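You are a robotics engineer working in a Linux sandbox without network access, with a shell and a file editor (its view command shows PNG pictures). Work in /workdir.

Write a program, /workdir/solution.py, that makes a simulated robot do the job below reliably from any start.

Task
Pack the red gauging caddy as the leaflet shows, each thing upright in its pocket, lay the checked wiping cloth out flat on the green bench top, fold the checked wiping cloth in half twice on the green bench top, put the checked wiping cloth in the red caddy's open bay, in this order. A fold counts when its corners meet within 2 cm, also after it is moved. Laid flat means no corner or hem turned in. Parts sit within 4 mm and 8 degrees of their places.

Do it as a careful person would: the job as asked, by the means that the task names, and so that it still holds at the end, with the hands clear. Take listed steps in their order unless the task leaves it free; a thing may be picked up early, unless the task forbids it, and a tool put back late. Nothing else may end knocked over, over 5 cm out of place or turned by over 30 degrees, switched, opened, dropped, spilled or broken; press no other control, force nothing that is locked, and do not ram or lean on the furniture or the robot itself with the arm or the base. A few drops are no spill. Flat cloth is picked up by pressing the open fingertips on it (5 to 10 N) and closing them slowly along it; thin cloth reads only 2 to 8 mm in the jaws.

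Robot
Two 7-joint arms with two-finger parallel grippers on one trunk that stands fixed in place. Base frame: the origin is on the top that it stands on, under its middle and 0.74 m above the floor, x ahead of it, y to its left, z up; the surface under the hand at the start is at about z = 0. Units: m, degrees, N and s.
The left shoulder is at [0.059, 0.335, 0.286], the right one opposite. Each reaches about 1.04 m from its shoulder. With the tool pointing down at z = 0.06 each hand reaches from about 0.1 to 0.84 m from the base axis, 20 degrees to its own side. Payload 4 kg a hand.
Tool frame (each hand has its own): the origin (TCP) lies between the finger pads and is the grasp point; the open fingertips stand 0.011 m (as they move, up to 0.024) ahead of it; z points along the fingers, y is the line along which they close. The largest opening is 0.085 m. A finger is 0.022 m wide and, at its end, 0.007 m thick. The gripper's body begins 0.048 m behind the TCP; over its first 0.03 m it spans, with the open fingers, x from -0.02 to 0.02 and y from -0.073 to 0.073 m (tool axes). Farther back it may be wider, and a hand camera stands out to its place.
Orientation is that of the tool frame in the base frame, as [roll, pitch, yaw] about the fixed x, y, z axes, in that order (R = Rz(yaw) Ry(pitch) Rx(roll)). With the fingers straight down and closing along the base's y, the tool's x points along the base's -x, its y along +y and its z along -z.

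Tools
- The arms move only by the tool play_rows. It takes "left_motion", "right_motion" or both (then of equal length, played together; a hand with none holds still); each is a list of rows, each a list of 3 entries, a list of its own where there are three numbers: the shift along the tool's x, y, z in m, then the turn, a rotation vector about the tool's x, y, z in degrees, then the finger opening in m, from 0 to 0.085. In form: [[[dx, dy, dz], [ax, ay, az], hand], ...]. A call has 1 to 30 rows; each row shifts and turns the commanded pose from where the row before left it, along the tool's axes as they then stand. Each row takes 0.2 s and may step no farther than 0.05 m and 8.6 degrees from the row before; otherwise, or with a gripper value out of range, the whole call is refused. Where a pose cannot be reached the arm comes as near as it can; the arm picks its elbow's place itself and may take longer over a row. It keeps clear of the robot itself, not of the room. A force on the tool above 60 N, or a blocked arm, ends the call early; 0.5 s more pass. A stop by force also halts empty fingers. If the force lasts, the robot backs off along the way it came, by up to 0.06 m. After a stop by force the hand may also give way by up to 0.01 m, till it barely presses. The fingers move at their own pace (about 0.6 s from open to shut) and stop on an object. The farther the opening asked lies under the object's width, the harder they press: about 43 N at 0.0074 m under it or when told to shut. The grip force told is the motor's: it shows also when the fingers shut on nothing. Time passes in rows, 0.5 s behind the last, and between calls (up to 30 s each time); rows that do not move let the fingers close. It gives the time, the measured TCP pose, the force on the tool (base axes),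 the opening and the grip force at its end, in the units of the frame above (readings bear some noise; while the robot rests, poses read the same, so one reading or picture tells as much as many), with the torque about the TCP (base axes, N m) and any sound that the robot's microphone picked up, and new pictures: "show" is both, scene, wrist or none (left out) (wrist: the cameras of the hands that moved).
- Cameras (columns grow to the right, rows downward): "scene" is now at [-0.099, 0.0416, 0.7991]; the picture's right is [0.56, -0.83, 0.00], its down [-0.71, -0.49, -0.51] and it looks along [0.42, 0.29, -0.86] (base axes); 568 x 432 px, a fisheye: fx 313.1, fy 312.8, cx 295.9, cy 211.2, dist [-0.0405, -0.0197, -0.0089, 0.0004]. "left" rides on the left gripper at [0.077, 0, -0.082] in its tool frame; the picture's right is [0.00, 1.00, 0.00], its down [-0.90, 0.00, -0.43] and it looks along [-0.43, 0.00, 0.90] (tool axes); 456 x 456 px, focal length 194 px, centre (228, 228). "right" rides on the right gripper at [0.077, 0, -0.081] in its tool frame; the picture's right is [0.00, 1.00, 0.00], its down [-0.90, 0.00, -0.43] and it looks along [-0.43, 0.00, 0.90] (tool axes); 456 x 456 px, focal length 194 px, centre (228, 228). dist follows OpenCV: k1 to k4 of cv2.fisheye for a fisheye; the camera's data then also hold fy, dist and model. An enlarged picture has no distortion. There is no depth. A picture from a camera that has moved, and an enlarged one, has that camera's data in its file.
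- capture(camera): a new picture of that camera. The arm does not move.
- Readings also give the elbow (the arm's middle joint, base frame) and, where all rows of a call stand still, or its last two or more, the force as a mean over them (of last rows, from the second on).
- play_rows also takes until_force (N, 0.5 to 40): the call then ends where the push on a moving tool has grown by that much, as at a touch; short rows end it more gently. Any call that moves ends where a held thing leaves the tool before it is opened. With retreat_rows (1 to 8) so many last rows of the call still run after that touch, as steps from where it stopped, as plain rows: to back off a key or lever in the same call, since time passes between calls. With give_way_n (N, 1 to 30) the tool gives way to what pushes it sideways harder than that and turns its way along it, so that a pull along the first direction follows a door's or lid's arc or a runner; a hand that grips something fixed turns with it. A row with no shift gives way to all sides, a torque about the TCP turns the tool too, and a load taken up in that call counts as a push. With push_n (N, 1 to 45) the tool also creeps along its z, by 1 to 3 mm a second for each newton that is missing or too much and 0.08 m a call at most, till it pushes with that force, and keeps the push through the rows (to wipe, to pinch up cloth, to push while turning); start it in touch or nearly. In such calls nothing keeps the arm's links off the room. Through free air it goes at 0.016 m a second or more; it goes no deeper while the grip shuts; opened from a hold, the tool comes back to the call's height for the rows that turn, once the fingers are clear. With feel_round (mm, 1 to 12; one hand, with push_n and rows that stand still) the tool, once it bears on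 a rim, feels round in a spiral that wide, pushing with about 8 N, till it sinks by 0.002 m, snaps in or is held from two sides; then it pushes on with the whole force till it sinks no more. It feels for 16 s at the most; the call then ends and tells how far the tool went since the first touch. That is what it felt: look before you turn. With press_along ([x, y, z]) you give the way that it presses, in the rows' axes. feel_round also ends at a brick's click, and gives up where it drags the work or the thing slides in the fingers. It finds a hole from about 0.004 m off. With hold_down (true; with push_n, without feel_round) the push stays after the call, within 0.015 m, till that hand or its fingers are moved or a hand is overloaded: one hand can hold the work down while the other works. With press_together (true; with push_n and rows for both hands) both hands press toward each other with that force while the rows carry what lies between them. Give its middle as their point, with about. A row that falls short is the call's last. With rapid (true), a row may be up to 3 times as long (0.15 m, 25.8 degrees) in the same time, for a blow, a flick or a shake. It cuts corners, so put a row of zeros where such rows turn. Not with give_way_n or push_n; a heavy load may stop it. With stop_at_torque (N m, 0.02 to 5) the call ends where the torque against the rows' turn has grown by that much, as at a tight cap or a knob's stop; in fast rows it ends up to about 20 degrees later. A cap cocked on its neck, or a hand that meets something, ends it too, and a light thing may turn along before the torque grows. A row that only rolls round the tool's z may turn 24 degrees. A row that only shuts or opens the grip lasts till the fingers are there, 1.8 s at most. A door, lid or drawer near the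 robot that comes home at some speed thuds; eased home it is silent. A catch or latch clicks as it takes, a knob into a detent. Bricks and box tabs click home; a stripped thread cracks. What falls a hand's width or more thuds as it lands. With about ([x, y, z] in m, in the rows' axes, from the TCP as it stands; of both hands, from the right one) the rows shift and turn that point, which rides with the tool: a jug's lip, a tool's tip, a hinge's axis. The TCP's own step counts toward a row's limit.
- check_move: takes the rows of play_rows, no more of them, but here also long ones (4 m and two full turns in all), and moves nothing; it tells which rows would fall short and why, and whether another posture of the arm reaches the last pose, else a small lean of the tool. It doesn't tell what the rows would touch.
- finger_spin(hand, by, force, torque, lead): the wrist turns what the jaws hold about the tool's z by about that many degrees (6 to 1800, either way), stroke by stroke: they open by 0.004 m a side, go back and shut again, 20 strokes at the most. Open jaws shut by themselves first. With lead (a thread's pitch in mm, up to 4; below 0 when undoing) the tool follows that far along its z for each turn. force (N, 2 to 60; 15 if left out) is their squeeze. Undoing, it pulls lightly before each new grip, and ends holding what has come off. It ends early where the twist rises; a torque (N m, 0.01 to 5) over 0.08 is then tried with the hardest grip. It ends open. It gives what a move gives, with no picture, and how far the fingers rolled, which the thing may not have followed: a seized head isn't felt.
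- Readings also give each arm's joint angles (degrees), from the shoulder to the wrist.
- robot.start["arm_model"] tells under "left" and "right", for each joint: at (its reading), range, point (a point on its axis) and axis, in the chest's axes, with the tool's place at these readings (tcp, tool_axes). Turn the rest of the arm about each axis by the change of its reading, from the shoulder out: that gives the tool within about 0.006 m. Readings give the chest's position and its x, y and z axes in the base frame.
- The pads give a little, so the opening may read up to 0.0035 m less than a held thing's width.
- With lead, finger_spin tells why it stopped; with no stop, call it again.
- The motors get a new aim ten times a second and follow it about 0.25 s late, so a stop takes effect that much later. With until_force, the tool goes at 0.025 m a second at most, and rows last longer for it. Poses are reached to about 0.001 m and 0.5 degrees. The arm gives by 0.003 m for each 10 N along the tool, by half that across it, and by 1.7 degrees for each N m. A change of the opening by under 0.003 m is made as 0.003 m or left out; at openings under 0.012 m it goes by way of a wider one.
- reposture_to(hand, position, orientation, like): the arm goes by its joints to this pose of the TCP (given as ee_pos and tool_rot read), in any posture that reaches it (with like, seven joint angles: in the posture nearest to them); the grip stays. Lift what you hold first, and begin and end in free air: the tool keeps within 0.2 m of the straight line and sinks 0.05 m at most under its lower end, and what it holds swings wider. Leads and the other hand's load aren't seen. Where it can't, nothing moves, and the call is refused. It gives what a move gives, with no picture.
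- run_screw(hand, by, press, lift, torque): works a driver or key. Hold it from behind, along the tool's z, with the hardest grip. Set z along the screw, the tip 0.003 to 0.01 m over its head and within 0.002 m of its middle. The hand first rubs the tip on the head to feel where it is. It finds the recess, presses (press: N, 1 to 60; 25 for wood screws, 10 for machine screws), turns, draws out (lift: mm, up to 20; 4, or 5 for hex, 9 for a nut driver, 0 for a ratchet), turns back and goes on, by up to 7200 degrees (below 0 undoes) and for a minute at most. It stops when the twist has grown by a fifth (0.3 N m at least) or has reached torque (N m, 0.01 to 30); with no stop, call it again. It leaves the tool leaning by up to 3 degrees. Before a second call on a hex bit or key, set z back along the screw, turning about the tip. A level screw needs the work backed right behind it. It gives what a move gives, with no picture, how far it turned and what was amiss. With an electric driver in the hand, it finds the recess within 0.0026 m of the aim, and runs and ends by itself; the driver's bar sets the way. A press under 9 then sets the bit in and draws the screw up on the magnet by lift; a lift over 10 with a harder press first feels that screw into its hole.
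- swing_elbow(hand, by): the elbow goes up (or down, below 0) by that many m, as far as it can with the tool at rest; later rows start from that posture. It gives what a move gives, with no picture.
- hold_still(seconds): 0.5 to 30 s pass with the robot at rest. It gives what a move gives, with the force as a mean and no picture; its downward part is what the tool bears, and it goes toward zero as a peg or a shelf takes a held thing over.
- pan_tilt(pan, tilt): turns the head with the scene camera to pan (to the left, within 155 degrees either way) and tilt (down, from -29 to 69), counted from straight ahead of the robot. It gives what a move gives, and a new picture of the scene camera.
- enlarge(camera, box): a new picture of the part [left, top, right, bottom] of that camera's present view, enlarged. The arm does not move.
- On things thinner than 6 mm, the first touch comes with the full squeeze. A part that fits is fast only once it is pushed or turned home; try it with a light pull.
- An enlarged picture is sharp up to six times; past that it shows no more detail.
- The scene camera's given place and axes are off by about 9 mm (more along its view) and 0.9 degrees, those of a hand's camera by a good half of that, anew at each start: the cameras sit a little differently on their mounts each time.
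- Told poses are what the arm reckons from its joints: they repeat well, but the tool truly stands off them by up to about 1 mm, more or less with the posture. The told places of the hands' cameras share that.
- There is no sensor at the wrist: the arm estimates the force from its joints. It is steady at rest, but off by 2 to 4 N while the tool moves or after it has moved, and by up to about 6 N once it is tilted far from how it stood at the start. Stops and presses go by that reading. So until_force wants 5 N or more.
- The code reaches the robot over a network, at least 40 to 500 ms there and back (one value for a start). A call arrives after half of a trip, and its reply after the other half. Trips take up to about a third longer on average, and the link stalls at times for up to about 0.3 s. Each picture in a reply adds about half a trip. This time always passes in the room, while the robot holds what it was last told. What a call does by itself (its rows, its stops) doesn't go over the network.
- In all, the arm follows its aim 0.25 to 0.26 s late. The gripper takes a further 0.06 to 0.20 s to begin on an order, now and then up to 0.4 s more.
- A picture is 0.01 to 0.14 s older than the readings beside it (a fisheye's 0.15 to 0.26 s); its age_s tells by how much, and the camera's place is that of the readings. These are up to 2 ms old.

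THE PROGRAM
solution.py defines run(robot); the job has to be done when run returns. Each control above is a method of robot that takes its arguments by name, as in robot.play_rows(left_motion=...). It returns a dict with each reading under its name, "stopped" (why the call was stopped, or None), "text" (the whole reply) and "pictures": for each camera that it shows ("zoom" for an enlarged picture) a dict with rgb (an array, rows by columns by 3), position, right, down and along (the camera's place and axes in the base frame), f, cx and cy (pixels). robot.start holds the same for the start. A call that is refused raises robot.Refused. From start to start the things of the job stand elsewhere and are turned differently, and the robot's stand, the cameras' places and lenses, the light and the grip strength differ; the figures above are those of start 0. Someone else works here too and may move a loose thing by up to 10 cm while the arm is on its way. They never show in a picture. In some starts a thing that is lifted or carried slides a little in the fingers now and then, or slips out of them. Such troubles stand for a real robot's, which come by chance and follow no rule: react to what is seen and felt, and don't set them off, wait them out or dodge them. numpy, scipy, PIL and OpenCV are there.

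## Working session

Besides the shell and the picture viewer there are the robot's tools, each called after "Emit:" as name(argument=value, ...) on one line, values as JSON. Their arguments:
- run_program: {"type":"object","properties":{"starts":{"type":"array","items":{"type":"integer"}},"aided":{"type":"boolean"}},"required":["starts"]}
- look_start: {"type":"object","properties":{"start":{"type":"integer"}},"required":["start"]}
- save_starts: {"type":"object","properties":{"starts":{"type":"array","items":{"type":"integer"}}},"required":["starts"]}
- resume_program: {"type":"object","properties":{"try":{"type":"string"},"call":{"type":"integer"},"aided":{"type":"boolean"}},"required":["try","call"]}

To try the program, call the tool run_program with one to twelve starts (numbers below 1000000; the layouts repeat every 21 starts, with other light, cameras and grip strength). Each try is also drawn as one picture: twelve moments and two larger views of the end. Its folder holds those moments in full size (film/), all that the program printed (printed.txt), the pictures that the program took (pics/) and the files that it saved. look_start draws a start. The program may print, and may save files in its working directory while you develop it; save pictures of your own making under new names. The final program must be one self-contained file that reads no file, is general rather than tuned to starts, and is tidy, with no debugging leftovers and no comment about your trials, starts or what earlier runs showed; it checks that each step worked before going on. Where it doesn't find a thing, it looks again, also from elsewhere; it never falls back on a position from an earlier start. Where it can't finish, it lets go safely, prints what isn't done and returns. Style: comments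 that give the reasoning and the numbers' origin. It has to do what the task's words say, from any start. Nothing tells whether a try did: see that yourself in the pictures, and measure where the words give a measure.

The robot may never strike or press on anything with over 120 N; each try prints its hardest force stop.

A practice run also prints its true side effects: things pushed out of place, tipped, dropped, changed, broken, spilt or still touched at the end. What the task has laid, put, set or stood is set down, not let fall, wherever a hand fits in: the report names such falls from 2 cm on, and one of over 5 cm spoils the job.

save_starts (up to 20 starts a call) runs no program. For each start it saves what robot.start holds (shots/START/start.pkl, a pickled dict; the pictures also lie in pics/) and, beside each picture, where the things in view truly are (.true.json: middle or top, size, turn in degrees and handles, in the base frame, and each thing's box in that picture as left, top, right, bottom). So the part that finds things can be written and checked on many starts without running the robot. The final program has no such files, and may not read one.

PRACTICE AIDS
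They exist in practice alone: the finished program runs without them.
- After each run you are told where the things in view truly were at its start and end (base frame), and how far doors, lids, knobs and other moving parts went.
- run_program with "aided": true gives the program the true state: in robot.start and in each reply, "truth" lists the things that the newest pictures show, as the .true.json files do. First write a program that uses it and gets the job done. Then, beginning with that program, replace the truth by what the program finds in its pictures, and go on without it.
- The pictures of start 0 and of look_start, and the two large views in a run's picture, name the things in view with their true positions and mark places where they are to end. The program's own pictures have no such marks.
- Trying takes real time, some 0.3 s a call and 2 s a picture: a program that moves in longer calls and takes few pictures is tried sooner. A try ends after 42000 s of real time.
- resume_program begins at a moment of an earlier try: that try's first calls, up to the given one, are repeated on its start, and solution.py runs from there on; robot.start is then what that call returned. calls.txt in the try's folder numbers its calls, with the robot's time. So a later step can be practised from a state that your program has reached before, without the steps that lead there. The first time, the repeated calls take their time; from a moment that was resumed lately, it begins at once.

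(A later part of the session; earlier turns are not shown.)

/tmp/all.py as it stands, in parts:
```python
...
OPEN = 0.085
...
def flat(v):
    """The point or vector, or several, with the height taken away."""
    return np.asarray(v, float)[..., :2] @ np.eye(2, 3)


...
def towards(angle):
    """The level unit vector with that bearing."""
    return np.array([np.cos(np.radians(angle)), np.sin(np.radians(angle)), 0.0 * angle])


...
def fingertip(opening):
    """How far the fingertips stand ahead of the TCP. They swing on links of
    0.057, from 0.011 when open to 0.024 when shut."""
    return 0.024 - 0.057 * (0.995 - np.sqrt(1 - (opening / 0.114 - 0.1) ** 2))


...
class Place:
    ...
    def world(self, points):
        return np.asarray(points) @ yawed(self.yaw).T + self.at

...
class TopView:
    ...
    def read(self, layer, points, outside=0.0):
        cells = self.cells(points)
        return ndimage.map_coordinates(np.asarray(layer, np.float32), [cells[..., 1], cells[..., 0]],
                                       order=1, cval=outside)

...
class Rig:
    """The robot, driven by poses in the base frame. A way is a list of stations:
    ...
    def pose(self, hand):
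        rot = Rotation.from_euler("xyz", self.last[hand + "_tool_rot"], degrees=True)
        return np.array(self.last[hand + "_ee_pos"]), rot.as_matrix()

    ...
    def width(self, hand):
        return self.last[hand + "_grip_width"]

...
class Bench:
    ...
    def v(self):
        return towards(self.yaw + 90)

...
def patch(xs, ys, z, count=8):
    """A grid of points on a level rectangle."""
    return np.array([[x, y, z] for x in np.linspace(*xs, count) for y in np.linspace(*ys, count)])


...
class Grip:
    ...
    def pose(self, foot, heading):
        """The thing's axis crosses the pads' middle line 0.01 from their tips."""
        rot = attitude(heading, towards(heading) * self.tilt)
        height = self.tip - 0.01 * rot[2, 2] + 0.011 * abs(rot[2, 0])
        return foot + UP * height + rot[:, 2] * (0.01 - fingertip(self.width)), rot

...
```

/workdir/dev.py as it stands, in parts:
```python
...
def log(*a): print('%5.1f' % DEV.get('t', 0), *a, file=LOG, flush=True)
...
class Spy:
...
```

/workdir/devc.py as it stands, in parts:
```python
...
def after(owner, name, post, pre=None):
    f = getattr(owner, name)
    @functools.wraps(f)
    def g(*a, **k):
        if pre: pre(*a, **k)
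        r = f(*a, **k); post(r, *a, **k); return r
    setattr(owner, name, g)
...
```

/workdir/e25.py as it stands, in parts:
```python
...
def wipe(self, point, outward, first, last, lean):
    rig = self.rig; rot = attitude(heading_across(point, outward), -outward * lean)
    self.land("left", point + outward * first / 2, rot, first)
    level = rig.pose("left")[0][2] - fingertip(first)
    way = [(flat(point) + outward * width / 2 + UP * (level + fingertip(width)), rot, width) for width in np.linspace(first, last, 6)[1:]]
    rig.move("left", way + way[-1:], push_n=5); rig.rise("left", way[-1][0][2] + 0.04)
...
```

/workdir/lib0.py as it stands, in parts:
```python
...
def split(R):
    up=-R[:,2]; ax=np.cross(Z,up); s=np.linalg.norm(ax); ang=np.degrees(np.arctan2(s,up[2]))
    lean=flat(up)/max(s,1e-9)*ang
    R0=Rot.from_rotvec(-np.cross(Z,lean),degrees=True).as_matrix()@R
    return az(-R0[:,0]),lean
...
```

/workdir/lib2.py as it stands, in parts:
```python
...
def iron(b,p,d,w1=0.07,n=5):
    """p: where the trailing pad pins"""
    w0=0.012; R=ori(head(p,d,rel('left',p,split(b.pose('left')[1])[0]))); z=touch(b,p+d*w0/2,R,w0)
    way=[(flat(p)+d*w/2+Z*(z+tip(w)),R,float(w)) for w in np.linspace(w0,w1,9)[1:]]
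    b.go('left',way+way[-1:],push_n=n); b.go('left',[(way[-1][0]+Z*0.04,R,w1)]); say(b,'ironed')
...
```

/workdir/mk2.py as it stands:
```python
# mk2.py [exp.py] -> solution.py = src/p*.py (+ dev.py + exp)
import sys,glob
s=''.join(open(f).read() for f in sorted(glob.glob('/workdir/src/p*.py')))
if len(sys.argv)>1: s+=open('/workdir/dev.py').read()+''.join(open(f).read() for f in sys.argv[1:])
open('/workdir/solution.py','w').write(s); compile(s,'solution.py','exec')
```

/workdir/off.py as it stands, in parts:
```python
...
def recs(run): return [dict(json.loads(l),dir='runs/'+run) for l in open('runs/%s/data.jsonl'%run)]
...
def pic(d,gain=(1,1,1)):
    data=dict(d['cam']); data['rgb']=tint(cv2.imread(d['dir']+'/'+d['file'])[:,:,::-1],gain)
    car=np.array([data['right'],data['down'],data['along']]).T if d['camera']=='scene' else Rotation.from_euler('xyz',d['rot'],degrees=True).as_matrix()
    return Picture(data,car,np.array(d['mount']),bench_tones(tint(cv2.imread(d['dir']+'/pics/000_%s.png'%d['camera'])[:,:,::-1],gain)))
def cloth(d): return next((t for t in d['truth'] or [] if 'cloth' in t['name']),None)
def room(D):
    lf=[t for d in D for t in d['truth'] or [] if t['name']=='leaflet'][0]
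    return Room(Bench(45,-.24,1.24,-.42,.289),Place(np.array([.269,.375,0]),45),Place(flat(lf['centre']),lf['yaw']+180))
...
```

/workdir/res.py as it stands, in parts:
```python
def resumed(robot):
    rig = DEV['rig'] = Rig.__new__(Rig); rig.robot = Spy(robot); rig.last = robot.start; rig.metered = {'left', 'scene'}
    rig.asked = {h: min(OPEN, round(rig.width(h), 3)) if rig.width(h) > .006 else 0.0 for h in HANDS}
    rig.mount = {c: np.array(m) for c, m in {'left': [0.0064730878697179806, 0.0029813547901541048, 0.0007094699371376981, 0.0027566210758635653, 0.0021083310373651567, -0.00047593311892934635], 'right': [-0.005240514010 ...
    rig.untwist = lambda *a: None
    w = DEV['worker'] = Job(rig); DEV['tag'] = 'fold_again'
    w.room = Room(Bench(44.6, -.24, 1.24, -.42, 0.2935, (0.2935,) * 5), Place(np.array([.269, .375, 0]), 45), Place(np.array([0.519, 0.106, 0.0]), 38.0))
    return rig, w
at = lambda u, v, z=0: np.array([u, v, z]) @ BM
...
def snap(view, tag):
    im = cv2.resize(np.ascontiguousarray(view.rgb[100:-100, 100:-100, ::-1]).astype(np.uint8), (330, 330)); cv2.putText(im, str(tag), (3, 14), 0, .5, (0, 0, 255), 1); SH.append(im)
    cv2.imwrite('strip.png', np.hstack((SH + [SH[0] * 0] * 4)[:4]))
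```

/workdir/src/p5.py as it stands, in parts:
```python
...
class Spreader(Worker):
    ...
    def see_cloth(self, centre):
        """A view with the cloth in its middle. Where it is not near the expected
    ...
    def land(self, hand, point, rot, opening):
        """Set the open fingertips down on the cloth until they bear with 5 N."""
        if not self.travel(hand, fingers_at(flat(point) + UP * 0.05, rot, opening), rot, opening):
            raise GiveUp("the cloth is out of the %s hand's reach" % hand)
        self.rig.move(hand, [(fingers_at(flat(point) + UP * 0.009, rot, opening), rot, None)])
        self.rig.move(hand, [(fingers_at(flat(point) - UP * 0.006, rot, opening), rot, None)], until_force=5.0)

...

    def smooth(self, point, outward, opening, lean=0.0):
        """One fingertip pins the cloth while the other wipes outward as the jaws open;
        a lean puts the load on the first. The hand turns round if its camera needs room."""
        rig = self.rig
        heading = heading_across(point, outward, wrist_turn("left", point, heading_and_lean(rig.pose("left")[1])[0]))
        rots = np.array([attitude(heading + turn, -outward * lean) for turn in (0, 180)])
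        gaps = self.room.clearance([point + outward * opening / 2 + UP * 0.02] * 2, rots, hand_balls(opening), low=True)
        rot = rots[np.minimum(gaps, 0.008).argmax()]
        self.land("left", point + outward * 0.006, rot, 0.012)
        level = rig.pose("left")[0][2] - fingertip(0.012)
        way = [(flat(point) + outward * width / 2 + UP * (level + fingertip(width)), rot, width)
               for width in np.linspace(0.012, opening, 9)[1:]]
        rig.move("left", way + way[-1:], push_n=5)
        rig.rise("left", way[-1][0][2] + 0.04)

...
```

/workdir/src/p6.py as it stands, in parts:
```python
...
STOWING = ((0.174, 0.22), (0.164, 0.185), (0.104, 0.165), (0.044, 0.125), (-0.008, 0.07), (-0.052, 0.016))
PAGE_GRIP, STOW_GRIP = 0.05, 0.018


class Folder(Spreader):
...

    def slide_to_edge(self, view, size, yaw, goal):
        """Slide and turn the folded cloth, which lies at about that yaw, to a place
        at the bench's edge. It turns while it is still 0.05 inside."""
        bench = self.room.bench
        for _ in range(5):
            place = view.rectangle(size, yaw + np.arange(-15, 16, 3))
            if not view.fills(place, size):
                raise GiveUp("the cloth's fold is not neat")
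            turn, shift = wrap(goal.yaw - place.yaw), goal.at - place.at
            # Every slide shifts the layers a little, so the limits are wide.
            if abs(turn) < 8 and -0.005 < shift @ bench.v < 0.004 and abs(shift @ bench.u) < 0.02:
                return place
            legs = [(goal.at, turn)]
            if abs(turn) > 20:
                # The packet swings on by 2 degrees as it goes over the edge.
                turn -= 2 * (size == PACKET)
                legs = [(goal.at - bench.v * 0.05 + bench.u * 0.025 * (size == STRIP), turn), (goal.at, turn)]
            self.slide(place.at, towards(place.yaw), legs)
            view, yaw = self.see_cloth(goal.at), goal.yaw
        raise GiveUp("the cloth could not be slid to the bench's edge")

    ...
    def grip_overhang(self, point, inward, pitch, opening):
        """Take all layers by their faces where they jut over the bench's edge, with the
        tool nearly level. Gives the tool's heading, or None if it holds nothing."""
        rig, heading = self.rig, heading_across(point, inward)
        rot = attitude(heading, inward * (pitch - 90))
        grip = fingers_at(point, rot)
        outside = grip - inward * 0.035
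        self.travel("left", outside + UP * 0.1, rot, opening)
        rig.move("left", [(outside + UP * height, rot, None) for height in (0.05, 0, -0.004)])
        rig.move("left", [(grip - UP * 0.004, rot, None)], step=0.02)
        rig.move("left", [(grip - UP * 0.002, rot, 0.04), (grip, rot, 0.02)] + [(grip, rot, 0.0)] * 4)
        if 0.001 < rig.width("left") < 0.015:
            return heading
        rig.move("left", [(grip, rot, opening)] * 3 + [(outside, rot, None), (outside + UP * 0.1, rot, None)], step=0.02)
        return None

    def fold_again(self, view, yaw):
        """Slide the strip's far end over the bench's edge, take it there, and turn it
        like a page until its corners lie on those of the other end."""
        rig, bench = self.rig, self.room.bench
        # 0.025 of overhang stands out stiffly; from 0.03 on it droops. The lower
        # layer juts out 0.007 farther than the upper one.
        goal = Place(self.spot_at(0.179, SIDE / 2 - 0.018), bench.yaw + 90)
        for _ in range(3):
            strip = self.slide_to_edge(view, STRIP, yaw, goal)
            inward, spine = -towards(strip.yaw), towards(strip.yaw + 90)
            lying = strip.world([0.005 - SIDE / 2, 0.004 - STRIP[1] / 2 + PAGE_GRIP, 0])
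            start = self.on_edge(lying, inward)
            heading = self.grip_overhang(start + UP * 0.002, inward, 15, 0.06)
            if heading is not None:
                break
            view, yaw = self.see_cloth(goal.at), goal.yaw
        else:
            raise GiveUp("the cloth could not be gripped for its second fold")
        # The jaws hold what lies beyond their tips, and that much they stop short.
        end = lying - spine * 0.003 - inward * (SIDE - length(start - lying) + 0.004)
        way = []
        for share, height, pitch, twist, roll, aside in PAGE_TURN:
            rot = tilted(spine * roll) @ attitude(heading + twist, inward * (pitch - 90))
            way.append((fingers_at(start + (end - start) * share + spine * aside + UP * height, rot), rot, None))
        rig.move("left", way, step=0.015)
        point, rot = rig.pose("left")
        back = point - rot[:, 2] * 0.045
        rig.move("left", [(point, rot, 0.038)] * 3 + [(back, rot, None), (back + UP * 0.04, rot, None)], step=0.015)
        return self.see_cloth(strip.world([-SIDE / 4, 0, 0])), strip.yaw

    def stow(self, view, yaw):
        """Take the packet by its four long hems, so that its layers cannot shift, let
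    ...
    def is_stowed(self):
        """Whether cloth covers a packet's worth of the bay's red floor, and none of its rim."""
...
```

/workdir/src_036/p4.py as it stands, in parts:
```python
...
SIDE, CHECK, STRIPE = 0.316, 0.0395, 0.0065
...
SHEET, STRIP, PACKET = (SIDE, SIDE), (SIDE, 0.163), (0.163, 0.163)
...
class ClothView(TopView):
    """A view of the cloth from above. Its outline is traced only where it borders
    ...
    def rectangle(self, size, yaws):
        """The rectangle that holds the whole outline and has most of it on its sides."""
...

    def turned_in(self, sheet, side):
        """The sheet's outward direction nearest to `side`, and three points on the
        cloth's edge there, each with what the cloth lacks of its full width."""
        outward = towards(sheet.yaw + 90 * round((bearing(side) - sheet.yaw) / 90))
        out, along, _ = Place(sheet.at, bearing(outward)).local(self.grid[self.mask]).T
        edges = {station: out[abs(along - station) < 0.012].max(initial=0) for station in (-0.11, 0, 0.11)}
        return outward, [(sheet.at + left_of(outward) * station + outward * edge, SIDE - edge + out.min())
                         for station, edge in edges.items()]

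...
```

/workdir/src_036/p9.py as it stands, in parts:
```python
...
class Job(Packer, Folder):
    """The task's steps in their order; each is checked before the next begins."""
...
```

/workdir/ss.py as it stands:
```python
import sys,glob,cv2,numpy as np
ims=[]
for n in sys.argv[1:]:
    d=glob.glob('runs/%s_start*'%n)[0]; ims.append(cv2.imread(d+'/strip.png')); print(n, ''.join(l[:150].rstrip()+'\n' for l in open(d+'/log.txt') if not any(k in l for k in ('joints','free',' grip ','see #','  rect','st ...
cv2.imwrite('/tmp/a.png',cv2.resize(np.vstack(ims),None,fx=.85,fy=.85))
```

```bash
cd /workdir; python - <<'E'
def sub(f, old, new):
    s=open(f).read(); assert s.count(old)==1,(f,old,s.count(old)); open(f,'w').write(s.replace(old,new))
sub('src/p4.py','''    def turned_in(self, sheet, side):''','''    def is_wavy(self, strip):
        """Whether a wave crosses the strip's far end. It puts the checks there out
        of step with those in the middle; the slack of a good fold makes 0.004."""
        def checks(middle):
            points = patch((middle - CHECK * 0.49, middle + CHECK * 0.49), (-0.06, 0.04), 0.005, 40)
            blue = self.read(self.blue, strip.world(points))
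            return np.mean((blue - blue.mean()) * np.exp(2j * np.pi * points[:, 0] / CHECK)) / blue.std()

        return abs(checks(0.135) / checks(0) - np.exp(-2j * np.pi * 0.004 / CHECK)) > 0.7

    def turned_in(self, sheet, side):''')
sub('src/p5.py','''    def smooth(self, point, outward, opening, lean=0.0):''','''    def smooth(self, point, outward, opening, lean=0.0, first=0.012):''')
sub('src/p5.py','''        self.land("left", point + outward * 0.006, rot, 0.012)
        level = rig.pose("left")[0][2] - fingertip(0.012)''','''        self.land("left", point + outward * first / 2, rot, first)
        level = rig.pose("left")[0][2] - fingertip(first)''')
sub('src/p5.py','np.linspace(0.012, opening, 9)[1:]','np.linspace(first, opening, 9)[1:]')
sub('src/p6.py','''    def slide_to_edge(self, view, size, yaw, goal):''','''    def iron(self, view, yaw):
        """Wipe out a wave in the strip, with the fingertips astride it. It would keep
        the upper layer short, and out of the jaws for the second fold."""
        for lane in (-0.05, 0.05, 0):
            strip = view.rectangle(STRIP, yaw + np.arange(-15, 16, 3))
            if not view.is_wavy(strip):
                break
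            self.smooth(strip.world([0.07, lane, 0]), towards(strip.yaw), OPEN, first=0.04)
            view = self.see_cloth(strip.at)
        return view

    def slide_to_edge(self, view, size, yaw, goal):''')
sub('src/p6.py','''tool nearly level. Gives the tool's heading, or None if it holds nothing."""''','''tool nearly level. Gives the tool's heading, or None if it holds one layer or none."""''')
sub('src/p6.py','if 0.001 < rig.width("left") < 0.015:','if TWO_LAYERS < rig.width("left") < 0.015:')
sub('src/p6.py','PAGE_GRIP, STOW_GRIP = 0.05, 0.018\n','PAGE_GRIP, STOW_GRIP = 0.05, 0.018\nTWO_LAYERS = 0.0019  # the jaws read 0.0015 on one layer and 0.0023 or more on two\n')
sub('src/p6.py','strip = self.slide_to_edge(view, STRIP, yaw, goal)','strip = self.slide_to_edge(self.iron(view, yaw), STRIP, yaw, goal)')
E
cat >> devc.py <<'E'
after(ClothView, 'is_wavy', lambda r, v, s: log('  wavy', r))
E
cat > e26.py <<'E'
def run(robot):
    rig, w = resumed(robot); view = w.see_cloth(at(.778, .065))
    view, yaw = w.fold_again(view, 54.6); snap(view, 'F2'); w.stow(view, yaw); w.is_stowed()
E
python mk2.py devc.py res.py e26.py
cat > t40.py <<'E'
from off import *
import re,sys,glob
for b in sys.argv[1:]:
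  for f in sorted(glob.glob(f'runs/{b}_*/log.txt')):
    L=open(f).read(); run=f.split('/')[1]
    if '== fold_again' not in L: continue
    D=recs(run); R=room(D); out=''
    for n,yaw in ((int(re.findall(r'see #(\d+)',L.split('== fold_again')[0])[-1]),55),(int(re.findall(r'see #(\d+)',L.split('== fold_again')[1].split('overhang')[0])[-1]),135)):
        d=next(d for d in D if d['file'].startswith('p%03d_'%n)); v=ClothView(pic(d),flat(cloth(d)['centre']),R); st=v.rectangle(STRIP,yaw+np.arange(-15,16,3)); out+='W' if v.is_wavy(st) else '.'
    print(run[-3:],out,end='; ',flush=True)
E
python t40.py 044 051
```

```text
127 ..; 128 ..; 130 ..; 131 ..; 132 ..; 133 ..; 134 ..; 135 WW; 136 ..; 137 ..; 138 ..; 139 ..; 140 ..; 141 ..; 142 ..; 145 ..; 146 ..; 147 WW; 148 ..; 149 ..; 151 WW; 
```

Emit:
resume_program(try="051_start147", call=299, aided=true)

```text
start 147: the program ran to its end; ended at 611 s after 48 calls; force stops 0; side effects: none; picture: runs/055_start147/film.png
truly, at the start (base frame, m): dip bottle middle [0.298, 0.128, 0.048], turned -137.0 degrees; dip bottle middle [0.243, 0.079, 0.048], turned -117.0 degrees; dip tape middle [0.052, 0.214, 0.032], turned -108.0 degrees; water paste tub middle [0.218, -0.088, 0.026], turned 87.0 degrees; fuel paste tub middle [0.141, 0.153, 0.029], turned -145.0 degrees; dip weight middle [0.173, 0.233, 0.044], turned -79.0 degrees; safety torch middle [0.194, 0.035, 0.048], turned 150.0 degrees; cased thermometer middle [0.117, -0.018, 0.072], turned -135.0 degrees; checked wiping cloth middle [0.543, 0.629, 0.004], its own corners [[0.499, 0.669, 0.002], [0.331, 0.567, 0.014], [0.634, 0.62, 0.002], [0.751, 0.679, 0.001]], 69% lying open; green bench top top [0.403, 0.304, 0.0], turned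 -135.0 degrees; red caddy's open bay top [0.218, 0.425, 0.004], turned -135.0 degrees; leaflet middle [0.519, 0.106, 0.133], turned -142.0 degrees; gauging caddy middle [0.269, 0.375, 0.019], turned -135.0 degrees
truly, at the end (base frame, m): dip bottle middle [0.412, 0.328, 0.056], turned -93.0 degrees; dip bottle middle [0.367, 0.284, 0.056], turned -72.0 degrees; dip tape middle [0.309, 0.232, 0.04], turned -135.0 degrees; water paste tub middle [0.361, 0.382, 0.034], turned 168.0 degrees; fuel paste tub middle [0.325, 0.345, 0.037], turned -25.0 degrees; dip weight middle [0.288, 0.316, 0.052], turned -19.0 degrees; safety torch middle [0.261, 0.284, 0.056], turned -120.0 degrees; cased thermometer middle [0.316, 0.283, 0.076], turned -58.0 degrees; checked wiping cloth middle [0.221, 0.426, 0.009], its own corners [[0.329, 0.428, 0.005], [0.322, 0.432, 0.011], [0.331, 0.428, 0.007], [0.329, 0.432, 0.006]], 26% lying open; green bench top top [0.403, 0.304, 0.0], turned -135.0 degrees; red caddy's open bay top [0.218, 0.425, 0.004], turned -135.0 degrees; gauging caddy middle [0.269, 0.375, 0.019], turned -135.0 degrees
```

```bash
cd /workdir; python ss.py 055; cat sm.sh
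```

```text
055 504.3   CL seen PAIRS 2-1 -4,-7 3-0 -21,1 len 303 949,28,1 644,-35,1 642,-42,10 928,25,4 open 0.51 top 0.03
504.3 == fold_again
504.3   wavy True
519.6   CL seen PAIRS 2-1 -4,-7 3-0 -3,2 len 320 972,33,1 660,-38,1 658,-46,10 969,34,3 open 0.52 top 0.017
519.6   wavy False
519.6   fills True 0.6,1.0,0.9,9.9 beyond 7.9
533.9   slide 793,65,0 [('761,98,0', 77), ('736,148,0', 77)]
536.3   CL seen PAIRS 2-1 -4,-6 3-0 -1,1 len 315 810,308,-6 808,-6,1 814,-9,10 809,307,3 open 0.52 top 0.017
536.3   fills True 0.4,0.4,1.8,2.5 beyond 5.8
546.9   overhang 767,289,2 w 2.4 True F [4.5 0.2 1.3] tip 767,290,3
546.9   CL gripped PAIRS 2-1 -4,-6 3-0 -4,1 len 317 810,312,1 808,-6,1 814,-9,10 808,308,8 open 0.52 top 0.017
562.8   CL seen SPREAD 11 (01 8 02 9 03 4 12 9 13 9 23 11) 804,-16,7 806,-11,1 812,-16,4 802,-18,5 open 0.27 top 0.044
562.8 == stow
562.8   fills True 13.7,1.5,2.6,3.8 beyond 5.8
575.7   slide 735,66,0 [('711,180,0', 91), ('711,230,0', 91)]
579.0   CL seen SPREAD 11 (01 8 02 8 03 4 12 9 13 9 23 11) 793,299,7 787,301,1 793,307,4 794,296,5 open 0.26 top 0.04
579.0   fills True 12.7,1.6,0.5,0.2 beyond 2.6
589.3   overhang 729,289,4 w 3.9 True F [ 6.9 -0.8 -0.3] tip 729,290,5
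589.3   CL gripped SPREAD 14 (01 14 02 14 03 9 12 9 13 10 23 11) 791,299,13 787,302,0 792,308,3 794,298,5 open 0.26 top 0.04
610.2 stowed True
610.2   CL END SPREAD 11 (01 10 02 3 03 4 12 11 13 9 23 5) 535,70,5 533,78,11 537,69,7 538,73,6 open 0.26 top 0.033

#!/bin/bash
# sm.sh batch : one summary line per try
for r in runs/$1_*; do f=$r/log.txt; [ -f $f ] || continue
echo "$(basename $r | sed 's/.*start//') $(grep -m1 VAR $f | sed -E 's/.*VAR //; s/.left.: 0.0125, .right.: //') | pl $(grep -c ploughed $f) | w $(sed -n '/== fold_once/,$p' $f | grep -E ' pinch (left|right)' | awk '{printf "%s%s ",substr($3,1,1),$6}')| M1 $(sed -n '/== fold_once/,$p' $f | grep 'CL seen PAIRS' | head -1 | awk '{print $6,$8}') | $(grep 'SPREAD' $f | grep -E 'seen|END' | awk '{printf "%s ",$5}')| $(grep -E 'GIVEUP|Error|stowed' $f | cut -c7-80 | tr '\n' ' ')"; done
```

```bash
cd /workdir; cat > x7.py <<'E'
def run(robot):
    rig = DEV['rig'] = Rig(Spy(robot)); w = DEV['worker'] = Job(rig)
    for part in (w.do, w.finish):
        try: part()
        except GiveUp as e: log('GIVEUP', e)
        except Exception: log(traceback.format_exc())
    log('TODO', w.to_do, 'real', time.time() - T0)
E
python mk2.py devc.py x7.py; cp -r src src_056
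```

```text
(no output)
```

Emit:
run_program(starts=[152,153,154,155,156,157,158,159,160,161,162,163], aided=true)

```text
start 152: the program ran to its end; ended at 490 s after 309 calls; force stops 0; side effects: none; picture: runs/056_start152/film.png
truly, at the start (base frame, m): dip bottle middle [0.047, 0.226, 0.048], turned 64.0 degrees; dip bottle middle [0.147, 0.234, 0.048], turned -48.0 degrees; dip tape middle [0.094, 0.08, 0.032], turned 100.0 degrees; water paste tub middle [0.1, 0.177, 0.026], turned -28.0 degrees; fuel paste tub middle [0.273, 0.131, 0.029], turned 75.0 degrees; dip weight middle [0.194, 0.18, 0.044], turned -113.0 degrees; safety torch middle [0.227, 0.012, 0.048], turned -49.0 degrees; cased thermometer middle [0.117, -0.018, 0.072], turned -135.0 degrees; checked wiping cloth middle [0.508, 0.621, 0.004], its own corners [[0.455, 0.645, 0.002], [0.327, 0.494, 0.014], [0.597, 0.643, 0.002], [0.69, 0.735, 0.001]], 69% lying open; green bench top top [0.403, 0.304, 0.0], turned -135.0 degrees; red caddy's open bay top [0.218, 0.425, 0.004], turned -135.0 degrees; leaflet middle [0.581, 0.189, 0.133], turned -135.0 degrees; gauging caddy middle [0.269, 0.375, 0.019], turned -135.0 degrees
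truly, at the end (base frame, m): dip bottle middle [0.367, 0.284, 0.056], turned 34.0 degrees; dip bottle middle [0.411, 0.329, 0.056], turned -3.0 degrees; dip tape middle [0.42, 0.045, 0.015], turned -135.0 degrees; water paste tub middle [0.1, 0.177, 0.026], turned -28.0 degrees; fuel paste tub middle [0.273, 0.131, 0.029], turned 75.0 degrees; dip weight middle [0.194, 0.18, 0.044], turned -113.0 degrees; safety torch middle [0.227, 0.012, 0.048], turned -49.0 degrees; cased thermometer middle [0.117, -0.018, 0.072], turned -135.0 degrees; checked wiping cloth middle [0.508, 0.621, 0.004], its own corners [[0.455, 0.645, 0.002], [0.327, 0.494, 0.014], [0.597, 0.643, 0.002], [0.69, 0.735, 0.001]], 69% lying open; green bench top top [0.403, 0.304, 0.0], turned -135.0 degrees; red caddy's open bay top [0.218, 0.425, 0.004], turned -135.0 degrees

start 153: the program ran to its end; ended at 492 s after 309 calls; force stops 0; side effects: none; picture: runs/056_start153/film.png
truly, at the start (base frame, m): dip bottle middle [0.204, 0.124, 0.048], turned 69.0 degrees; dip bottle middle [0.159, 0.046, 0.048], turned 145.0 degrees; dip tape middle [0.285, 0.028, 0.032], turned -54.0 degrees; water paste tub middle [0.351, -0.095, 0.026], turned 108.0 degrees; fuel paste tub middle [0.225, 0.205, 0.029], turned 98.0 degrees; dip weight middle [0.274, 0.163, 0.044], turned 10.0 degrees; safety torch middle [0.1, 0.141, 0.048], turned 146.0 degrees; cased thermometer middle [0.117, -0.018, 0.072], turned -135.0 degrees; checked wiping cloth middle [0.489, 0.629, 0.004], its own corners [[0.451, 0.673, 0.002], [0.271, 0.594, 0.014], [0.578, 0.61, 0.002], [0.702, 0.651, 0.001]], 69% lying open; green bench top top [0.403, 0.304, 0.0], turned -135.0 degrees; red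 caddy's open bay top [0.218, 0.425, 0.004], turned -135.0 degrees; leaflet middle [0.533, 0.155, 0.133], turned -134.0 degrees; gauging caddy middle [0.269, 0.375, 0.019], turned -135.0 degrees
truly, at the end (base frame, m): dip bottle middle [0.368, 0.285, 0.056], turned 114.0 degrees; dip bottle middle [0.412, 0.329, 0.056], turned -140.0 degrees; dip tape middle [0.31, 0.233, 0.04], turned 45.0 degrees; water paste tub middle [0.36, 0.383, 0.034], turned 168.0 degrees; fuel paste tub middle [0.324, 0.346, 0.037], turned -157.0 degrees; dip weight middle [0.288, 0.317, 0.052], turned 54.0 degrees; safety torch middle [0.26, 0.285, 0.056], turned -109.0 degrees; cased thermometer middle [0.316, 0.284, 0.076], turned -60.0 degrees; checked wiping cloth middle [0.218, 0.425, 0.009], its own corners [[0.317, 0.422, 0.005], [0.32, 0.433, 0.012], [0.333, 0.43, 0.009], [0.326, 0.426, 0.007]], 27% lying open; green bench top top [0.403, 0.304, 0.0], turned -135.0 degrees; red caddy's open bay top [0.218, 0.425, 0.004], turned -135.0 degrees

start 154: the program ran to its end; ended at 526 s after 322 calls; force stops 0; side effects: none; picture: runs/056_start154/film.png
truly, at the start (base frame, m): dip bottle middle [0.259, -0.035, 0.048], turned -109.0 degrees; dip bottle middle [0.255, 0.146, 0.048], turned -64.0 degrees; dip tape middle [0.148, 0.112, 0.032], turned 62.0 degrees; water paste tub middle [0.146, 0.254, 0.026], turned 67.0 degrees; fuel paste tub middle [0.168, -0.101, 0.029], turned 146.0 degrees; dip weight middle [0.194, 0.207, 0.044], turned -14.0 degrees; safety torch middle [0.089, 0.192, 0.048], turned 79.0 degrees; cased thermometer middle [0.117, -0.018, 0.072], turned -135.0 degrees; checked wiping cloth middle [0.55, 0.611, 0.004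], its own corners [[0.509, 0.653, 0.002], [0.335, 0.559, 0.014], [0.64, 0.598, 0.002], [0.76, 0.651, 0.001]], 70% lying open; green bench top top [0.403, 0.304, 0.0], turned -135.0 degrees; red caddy's open bay top [0.218, 0.425, 0.004], turned -135.0 degrees; leaflet middle [0.484, 0.115, 0.133], turned -130.0 degrees; gauging caddy middle [0.269, 0.375, 0.019], turned -135.0 degrees
truly, at the end (base frame, m): dip bottle middle [0.367, 0.285, 0.056], turned -70.0 degrees; dip bottle middle [0.412, 0.328, 0.056], turned -19.0 degrees; dip tape middle [0.309, 0.233, 0.04], turned 45.0 degrees; water paste tub middle [0.36, 0.382, 0.034], turned -53.0 degrees; fuel paste tub middle [0.324, 0.345, 0.037], turned -64.0 degrees; dip weight middle [0.287, 0.318, 0.052], turned 31.0 degrees; safety torch middle [0.261, 0.285, 0.056], turned -177.0 degrees; cased thermometer middle [0.316, 0.284, 0.076], turned -59.0 degrees; checked wiping cloth middle [0.221, 0.429, 0.011], its own corners [[0.321, 0.424, 0.005], [0.322, 0.435, 0.011], [0.334, 0.428, 0.007], [0.329, 0.427, 0.006]], 27% lying open; green bench top top [0.403, 0.304, 0.0], turned -135.0 degrees; red caddy's open bay top [0.218, 0.425, 0.004], turned -135.0 degrees

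start 155: the program ran to its end; ended at 496 s after 305 calls; force stops 0; side effects: none; picture: runs/056_start155/film.png
truly, at the start (base frame, m): dip bottle middle [0.221, -0.088, 0.048], turned 107.0 degrees; dip bottle middle [0.236, 0.177, 0.048], turned -45.0 degrees; dip tape middle [0.093, 0.098, 0.032], turned -76.0 degrees; water paste tub middle [0.053, 0.197, 0.026], turned 164.0 degrees; fuel paste tub middle [0.167, 0.083, 0.029], turned 156.0 degrees; dip weight middle [0.187, 0.143, 0.044], turned -135.0 degrees; safety torch middle [0.299, 0.118, 0.048], turned 141.0 degrees; cased thermometer middle [0.117, -0.018, 0.072], turned -135.0 degrees; checked wiping cloth middle [0.547, 0.611, 0.004], its own corners [[0.497, 0.641, 0.002], [0.351, 0.508, 0.014], [0.639, 0.62, 0.002], [0.742, 0.7, 0.001]], 70% lying open; green bench top top [0.403, 0.304, 0.0], turned -135.0 degrees; red caddy's open bay top [0.218, 0.425, 0.004], turned -135.0 degrees; leaflet middle [0.462, 0.079, 0.133], turned -138.0 degrees; gauging caddy middle [0.269, 0.375, 0.019], turned -135.0 degrees
truly, at the end (base frame, m): dip bottle middle [0.412, 0.329, 0.056], turned -177.0 degrees; dip bottle middle [0.368, 0.285, 0.056], turned -1.0 degrees; dip tape middle [0.31, 0.233, 0.04], turned -134.0 degrees; water paste tub middle [0.361, 0.383, 0.034], turned -46.0 degrees; fuel paste tub middle [0.324, 0.345, 0.037], turned -69.0 degrees; dip weight middle [0.287, 0.318, 0.052], turned -75.0 degrees; safety torch middle [0.261, 0.285, 0.056], turned 171.0 degrees; cased thermometer middle [0.316, 0.283, 0.076], turned -60.0 degrees; checked wiping cloth middle [0.218, 0.425, 0.01], its own corners [[0.32, 0.427, 0.005], [0.318, 0.43, 0.012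], [0.33, 0.428, 0.008], [0.328, 0.425, 0.007]], 27% lying open; green bench top top [0.403, 0.304, 0.0], turned -135.0 degrees; red caddy's open bay top [0.218, 0.425, 0.004], turned -135.0 degrees

start 156: the program ran to its end; ended at 652 s after 351 calls; force stops 0; side effects: none; picture: runs/056_start156/film.png
truly, at the start (base frame, m): dip bottle middle [0.007, 0.202, 0.048], turned -155.0 degrees; dip bottle middle [0.208, -0.056, 0.048], turned -107.0 degrees; dip tape middle [0.125, 0.231, 0.032], turned -72.0 degrees; water paste tub middle [0.319, 0.081, 0.026], turned 177.0 degrees; fuel paste tub middle [0.17, 0.057, 0.029], turned 134.0 degrees; dip weight middle [0.199, 0.149, 0.044], turned -12.0 degrees; safety torch middle [0.236, 0.208, 0.048], turned -141.0 degrees; cased thermometer middle [0.117, -0.018, 0.072], turned -135.0 degrees; checked wiping cloth middle [0.549, 0.588, 0.004], its own corners [[0.504, 0.626, 0.002], [0.34, 0.516, 0.014], [0.641, 0.584, 0.002], [0.755, 0.648, 0.001]], 69% lying open; green bench top top [0.403, 0.304, 0.0], turned -135.0 degrees; red caddy's open bay top [0.218, 0.425, 0.004], turned -135.0 degrees; leaflet middle [0.598, 0.18, 0.133], turned -131.0 degrees; gauging caddy middle [0.269, 0.375, 0.019], turned -135.0 degrees
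truly, at the end (base frame, m): dip bottle middle [0.368, 0.285, 0.056], turned -95.0 degrees; dip bottle middle [0.412, 0.327, 0.056], turned -34.0 degrees; dip tape middle [0.31, 0.231, 0.04], turned -135.0 degrees; water paste tub middle [0.36, 0.382, 0.034], turned -145.0 degrees; fuel paste tub middle [0.324, 0.345, 0.037], turned -172.0 degrees; dip weight middle [0.287, 0.317, 0.052], turned 63.0 degrees; safety torch middle [0.26, 0.285, 0.056], turned -80.0 degrees; cased thermometer middle [0.315, 0.284, 0.076], turned -60.0 degrees; checked wiping cloth middle [0.221, 0.427, 0.01], its own corners [[0.324, 0.424, 0.005], [0.321, 0.432, 0.012], [0.334, 0.427, 0.008], [0.331, 0.427, 0.006]], 27% lying open; green bench top top [0.403, 0.304, 0.0], turned -135.0 degrees; red caddy's open bay top [0.218, 0.425, 0.004], turned -135.0 degrees

start 157: the program ran to its end; ended at 521 s after 308 calls; force stops 0; side effects: none; picture: runs/056_start157/film.png
truly, at the start (base frame, m): dip bottle middle [0.269, 0.095, 0.048], turned -19.0 degrees; dip bottle middle [0.373, 0.004, 0.048], turned 37.0 degrees; dip tape middle [0.277, -0.058, 0.032], turned -68.0 degrees; water paste tub middle [0.203, -0.002, 0.026], turned -106.0 degrees; fuel paste tub middle [-0.005, 0.275, 0.029], turned -99.0 degrees; dip weight middle [0.139, 0.119, 0.044], turned -71.0 degrees; safety torch middle [0.228, 0.157, 0.048], turned -1.0 degrees; cased thermometer middle [0.117, -0.018, 0.072], turned -135.0 degrees; checked wiping cloth middle [0.543, 0.649, 0.004], its own corners [[0.5, 0.689, 0.002], [0.33, 0.588, 0.014], [0.634, 0.639, 0.002], [0.752, 0.697, 0.001]], 69% lying open; green bench top top [0.403, 0.304, 0.0], turned -135.0 degrees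; red caddy's open bay top [0.218, 0.425, 0.004], turned -135.0 degrees; leaflet middle [0.549, 0.217, 0.133], turned -139.0 degrees; gauging caddy middle [0.269, 0.375, 0.019], turned -135.0 degrees
truly, at the end (base frame, m): dip bottle middle [0.411, 0.329, 0.056], turned 27.0 degrees; dip bottle middle [0.367, 0.283, 0.056], turned 64.0 degrees; dip tape middle [0.31, 0.231, 0.04], turned 45.0 degrees; water paste tub middle [0.361, 0.381, 0.034], turned -31.0 degrees; fuel paste tub middle [0.324, 0.345, 0.037], turned 112.0 degrees; dip weight middle [0.287, 0.316, 0.052], turned 4.0 degrees; safety torch middle [0.261, 0.284, 0.056], turned 73.0 degrees; cased thermometer middle [0.316, 0.283, 0.076], turned -60.0 degrees; checked wiping cloth middle [0.221, 0.425, 0.009], its own corners [[0.323, 0.423, 0.005], [0.321, 0.431, 0.012], [0.333, 0.427, 0.008], [0.33, 0.427, 0.006]], 27% lying open; green bench top top [0.403, 0.304, 0.0], turned -135.0 degrees; red caddy's open bay top [0.218, 0.425, 0.004], turned -135.0 degrees

start 158: the program ran to its end; ended at 582 s after 310 calls; force stops 0; side effects: none; picture: runs/056_start158/film.png
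truly, at the start (base frame, m): dip bottle middle [0.293, 0.136, 0.048], turned 113.0 degrees; dip bottle middle [0.033, 0.1, 0.048], turned -54.0 degrees; dip tape middle [0.269, 0.01, 0.032], turned 86.0 degrees; water paste tub middle [0.119, 0.221, 0.026], turned -74.0 degrees; fuel paste tub middle [0.194, 0.11, 0.029], turned 120.0 degrees; dip weight middle [0.218, 0.171, 0.044], turned 165.0 degrees; safety torch middle [0.227, -0.073, 0.048], turned 21.0 degrees; cased thermometer middle [0.117, -0.018, 0.072], turned -135.0 degrees; checked wiping cloth middle [0.553, 0.616, 0.004], its own corners [[0.509, 0.656, 0.002], [0.34, 0.555, 0.014], [0.644, 0.608, 0.002], [0.761, 0.666, 0.001]], 69% lying open; green bench top top [0.403, 0.304, 0.0], turned -135.0 degrees; red caddy's open bay top [0.218, 0.425, 0.004], turned -135.0 degrees; leaflet middle [0.563, 0.16, 0.133], turned -132.0 degrees; gauging caddy middle [0.269, 0.375, 0.019], turned -135.0 degrees
truly, at the end (base frame, m): dip bottle middle [0.411, 0.328, 0.056], turned 158.0 degrees; dip bottle middle [0.367, 0.285, 0.056], turned 38.0 degrees; dip tape middle [0.31, 0.232, 0.04], turned 45.0 degrees; water paste tub middle [0.361, 0.382, 0.034], turned 63.0 degrees; fuel paste tub middle [0.323, 0.345, 0.037], turned -180.0 degrees; dip weight middle [0.287, 0.316, 0.052], turned -135.0 degrees; safety torch middle [0.26, 0.285, 0.056], turned 111.0 degrees; cased thermometer middle [0.316, 0.284, 0.076], turned -59.0 degrees; checked wiping cloth middle [0.214, 0.424, 0.01], its own corners [[0.316, 0.426, 0.005], [0.316, 0.434, 0.012], [0.326, 0.432, 0.014], [0.32, 0.429, 0.007]], 28% lying open; green bench top top [0.403, 0.304, 0.0], turned -135.0 degrees; red caddy's open bay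 top [0.218, 0.425, 0.004], turned -135.0 degrees

start 159: the program ran to its end; ended at 503 s after 312 calls; force stops 0; side effects: none; picture: runs/056_start159/film.png
truly, at the start (base frame, m): dip bottle middle [0.404, -0.063, 0.048], turned 123.0 degrees; dip bottle middle [0.175, 0.047, 0.048], turned -69.0 degrees; dip tape middle [0.319, 0.089, 0.032], turned -109.0 degrees; water paste tub middle [0.264, -0.077, 0.026], turned 173.0 degrees; fuel paste tub middle [0.094, 0.24, 0.029], turned -76.0 degrees; dip weight middle [0.136, 0.152, 0.044], turned -63.0 degrees; safety torch middle [0.227, 0.179, 0.048], turned 124.0 degrees; cased thermometer middle [0.117, -0.018, 0.072], turned -135.0 degrees; checked wiping cloth middle [0.521, 0.656, 0.004], its own corners [[0.482, 0.7, 0.002], [0.303, 0.618, 0.014], [0.61, 0.639, 0.002], [0.734, 0.682, 0.001]], 69% lying open; green bench top top [0.403, 0.304, 0.0], turned -135.0 degrees; red caddy's open bay top [0.218, 0.425, 0.004], turned -135.0 degrees; leaflet middle [0.553, 0.225, 0.133], turned -133.0 degrees; gauging caddy middle [0.269, 0.375, 0.019], turned -135.0 degrees
truly, at the end (base frame, m): dip bottle middle [0.368, 0.284, 0.056], turned 168.0 degrees; dip bottle middle [0.412, 0.328, 0.056], turned -11.0 degrees; dip tape middle [0.309, 0.232, 0.04], turned -135.0 degrees; water paste tub middle [0.361, 0.382, 0.034], turned -111.0 degrees; fuel paste tub middle [0.324, 0.345, 0.037], turned -136.0 degrees; dip weight middle [0.287, 0.317, 0.052], turned -79.0 degrees; safety torch middle [0.261, 0.284, 0.056], turned 127.0 degrees; cased thermometer middle [0.316, 0.283, 0.076], turned -144.0 degrees; checked wiping cloth middle [0.217, 0.423, 0.009], its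 own corners [[0.319, 0.422, 0.005], [0.318, 0.429, 0.013], [0.33, 0.426, 0.007], [0.324, 0.424, 0.007]], 27% lying open; green bench top top [0.403, 0.304, 0.0], turned -135.0 degrees; red caddy's open bay top [0.218, 0.425, 0.004], turned -135.0 degrees

start 160: the program ran to its end; ended at 525 s after 310 calls; force stops 0; side effects: none; picture: runs/056_start160/film.png
truly, at the start (base frame, m): dip bottle middle [0.343, -0.045, 0.048], turned 13.0 degrees; dip bottle middle [0.17, 0.125, 0.048], turned 94.0 degrees; dip tape middle [0.158, 0.255, 0.032], turned 46.0 degrees; water paste tub middle [0.269, 0.145, 0.026], turned -164.0 degrees; fuel paste tub middle [0.109, 0.199, 0.029], turned -40.0 degrees; dip weight middle [0.272, 0.014, 0.044], turned -14.0 degrees; safety torch middle [0.233, 0.207, 0.048], turned -128.0 degrees; cased thermometer middle [0.117, -0.018, 0.072], turned -135.0 degrees; checked wiping cloth middle [0.525, 0.609, 0.004], its own corners [[0.493, 0.657, 0.002], [0.304, 0.601, 0.014], [0.611, 0.578, 0.002], [0.739, 0.605, 0.001]], 69% lying open; green bench top top [0.403, 0.304, 0.0], turned -135.0 degrees; red caddy's open bay top [0.218, 0.425, 0.004], turned -135.0 degrees; leaflet middle [0.563, 0.187, 0.133], turned -125.0 degrees; gauging caddy middle [0.269, 0.375, 0.019], turned -135.0 degrees
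truly, at the end (base frame, m): dip bottle middle [0.412, 0.328, 0.056], turned 62.0 degrees; dip bottle middle [0.369, 0.285, 0.056], turned -176.0 degrees; dip tape middle [0.311, 0.232, 0.04], turned 45.0 degrees; water paste tub middle [0.361, 0.382, 0.034], turned -119.0 degrees; fuel paste tub middle [0.324, 0.346, 0.037], turned 95.0 degrees; dip weight middle [0.287, 0.317, 0.052], turned 46.0 degrees; safety torch middle [0.26, 0.284, 0.056], turned -68.0 degrees; cased thermometer middle [0.316, 0.284, 0.076], turned -69.0 degrees; checked wiping cloth middle [0.22, 0.424, 0.009], its own corners [[0.326, 0.424, 0.005], [0.32, 0.436, 0.009], [0.331, 0.43, 0.006], [0.327, 0.431, 0.005]], 26% lying open; green bench top top [0.403, 0.304, 0.0], turned -135.0 degrees; red caddy's open bay top [0.218, 0.425, 0.004], turned -135.0 degrees

start 161: the program ran to its end; ended at 534 s after 299 calls; force stops 0; side effects: none; picture: runs/056_start161/film.png
truly, at the start (base frame, m): dip bottle middle [0.239, 0.181, 0.048], turned -25.0 degrees; dip bottle middle [0.107, 0.249, 0.048], turned -29.0 degrees; dip tape middle [0.019, 0.093, 0.032], turned -107.0 degrees; water paste tub middle [0.205, 0.087, 0.026], turned -116.0 degrees; fuel paste tub middle [0.031, 0.182, 0.029], turned -144.0 degrees; dip weight middle [0.282, 0.131, 0.044], turned -162.0 degrees; safety torch middle [0.266, -0.054, 0.048], turned 46.0 degrees; cased thermometer middle [0.117, -0.018, 0.072], turned -135.0 degrees; checked wiping cloth middle [0.525, 0.646, 0.004], its own corners [[0.478, 0.68, 0.002], [0.322, 0.56, 0.014], [0.617, 0.647, 0.002], [0.727, 0.718, 0.001]], 69% lying open; green bench top top [0.403, 0.304, 0.0], turned -135.0 degrees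; red caddy's open bay top [0.218, 0.425, 0.004], turned -135.0 degrees; leaflet middle [0.593, 0.221, 0.133], turned -128.0 degrees; gauging caddy middle [0.269, 0.375, 0.019], turned -135.0 degrees
truly, at the end (base frame, m): dip bottle middle [0.412, 0.328, 0.056], turned 21.0 degrees; dip bottle middle [0.368, 0.285, 0.056], turned -45.0 degrees; dip tape middle [0.309, 0.232, 0.04], turned -135.0 degrees; water paste tub middle [0.361, 0.382, 0.034], turned -56.0 degrees; fuel paste tub middle [0.323, 0.346, 0.037], turned -9.0 degrees; dip weight middle [0.287, 0.317, 0.052], turned -117.0 degrees; safety torch middle [0.26, 0.285, 0.056], turned 136.0 degrees; cased thermometer middle [0.316, 0.284, 0.076], turned -60.0 degrees; checked wiping cloth middle [0.221, 0.425, 0.009], its own corners [[0.324, 0.422, 0.005], [0.323, 0.432, 0.013], [0.334, 0.427, 0.008], [0.33, 0.428, 0.006]], 27% lying open; green bench top top [0.403, 0.304, 0.0], turned -135.0 degrees; red caddy's open bay top [0.219, 0.425, 0.004], turned -135.0 degrees

start 162: the program ran to its end; ended at 503 s after 304 calls; force stops 0; side effects: none; picture: runs/056_start162/film.png
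truly, at the start (base frame, m): dip bottle middle [0.144, 0.283, 0.048], turned -111.0 degrees; dip bottle middle [0.151, -0.139, 0.048], turned 76.0 degrees; dip tape middle [0.057, 0.176, 0.032], turned -18.0 degrees; water paste tub middle [0.194, 0.19, 0.026], turned 51.0 degrees; fuel paste tub middle [0.253, -0.045, 0.029], turned 27.0 degrees; dip weight middle [0.279, 0.136, 0.044], turned 41.0 degrees; safety torch middle [0.202, 0.045, 0.048], turned 47.0 degrees; cased thermometer middle [0.117, -0.018, 0.072], turned -135.0 degrees; checked wiping cloth middle [0.554, 0.628, 0.004], its own corners [[0.506, 0.661, 0.002], [0.352, 0.539, 0.014], [0.646, 0.632, 0.002], [0.754, 0.705, 0.001]], 70% lying open; green bench top top [0.403, 0.304, 0.0], turned -135.0 degrees; red caddy's open bay top [0.218, 0.425, 0.004], turned -135.0 degrees; leaflet middle [0.514, 0.101, 0.133], turned -138.0 degrees; gauging caddy middle [0.269, 0.375, 0.019], turned -135.0 degrees
truly, at the end (base frame, m): dip bottle middle [0.368, 0.285, 0.056], turned 175.0 degrees; dip bottle middle [0.412, 0.328, 0.056], turned 150.0 degrees; dip tape middle [0.31, 0.233, 0.04], turned -135.0 degrees; water paste tub middle [0.361, 0.382, 0.034], turned 95.0 degrees; fuel paste tub middle [0.324, 0.346, 0.037], turned 162.0 degrees; dip weight middle [0.287, 0.317, 0.052], turned 86.0 degrees; safety torch middle [0.26, 0.285, 0.056], turned 135.0 degrees; cased thermometer middle [0.317, 0.283, 0.076], turned -60.0 degrees; checked wiping cloth middle [0.222, 0.427, 0.009], its own corners [[0.326, 0.425, 0.005], [0.322, 0.431, 0.011], [0.335, 0.426, 0.008], [0.331, 0.426, 0.007]], 27% lying open; green bench top top [0.403, 0.304, 0.0], turned -135.0 degrees; red caddy's open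 bay top [0.218, 0.425, 0.004], turned -135.0 degrees

start 163: the program ran to its end; ended at 548 s after 297 calls; force stops 0; side effects: none; picture: runs/056_start163/film.png
truly, at the start (base frame, m): dip bottle middle [0.032, 0.205, 0.048], turned -151.0 degrees; dip bottle middle [0.232, -0.05, 0.048], turned 80.0 degrees; dip tape middle [0.14, 0.284, 0.032], turned 1.0 degrees; water paste tub middle [0.085, 0.143, 0.026], turned -55.0 degrees; fuel paste tub middle [0.266, 0.14, 0.029], turned -77.0 degrees; dip weight middle [0.294, 0.071, 0.044], turned -30.0 degrees; safety torch middle [0.217, -0.158, 0.048], turned -101.0 degrees; cased thermometer middle [0.117, -0.018, 0.072], turned -135.0 degrees; checked wiping cloth middle [0.501, 0.638, 0.004], its own corners [[0.462, 0.682, 0.002], [0.283, 0.6, 0.014], [0.59, 0.621, 0.002], [0.714, 0.664, 0.001]], 69% lying open; green bench top top [0.403, 0.304, 0.0], turned -135.0 degrees; red caddy's open bay top [0.218, 0.425, 0.004], turned -135.0 degrees; leaflet middle [0.572, 0.194, 0.133], turned -123.0 degrees; gauging caddy middle [0.269, 0.375, 0.019], turned -135.0 degrees
truly, at the end (base frame, m): dip bottle middle [0.368, 0.285, 0.056], turned -105.0 degrees; dip bottle middle [0.412, 0.329, 0.056], turned 145.0 degrees; dip tape middle [0.309, 0.232, 0.04], turned -135.0 degrees; water paste tub middle [0.361, 0.383, 0.034], turned 80.0 degrees; fuel paste tub middle [0.324, 0.346, 0.037], turned 28.0 degrees; dip weight middle [0.287, 0.317, 0.052], turned 30.0 degrees; safety torch middle [0.26, 0.285, 0.056], turned -11.0 degrees; cased thermometer middle [0.316, 0.284, 0.076], turned -60.0 degrees; checked wiping cloth middle [0.218, 0.426, 0.009], its own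 corners [[0.32, 0.423, 0.005], [0.321, 0.432, 0.011], [0.329, 0.428, 0.007], [0.326, 0.427, 0.006]], 27% lying open; green bench top top [0.403, 0.304, 0.0], turned -135.0 degrees; red caddy's open bay top [0.218, 0.425, 0.004], turned -135.0 degrees
```

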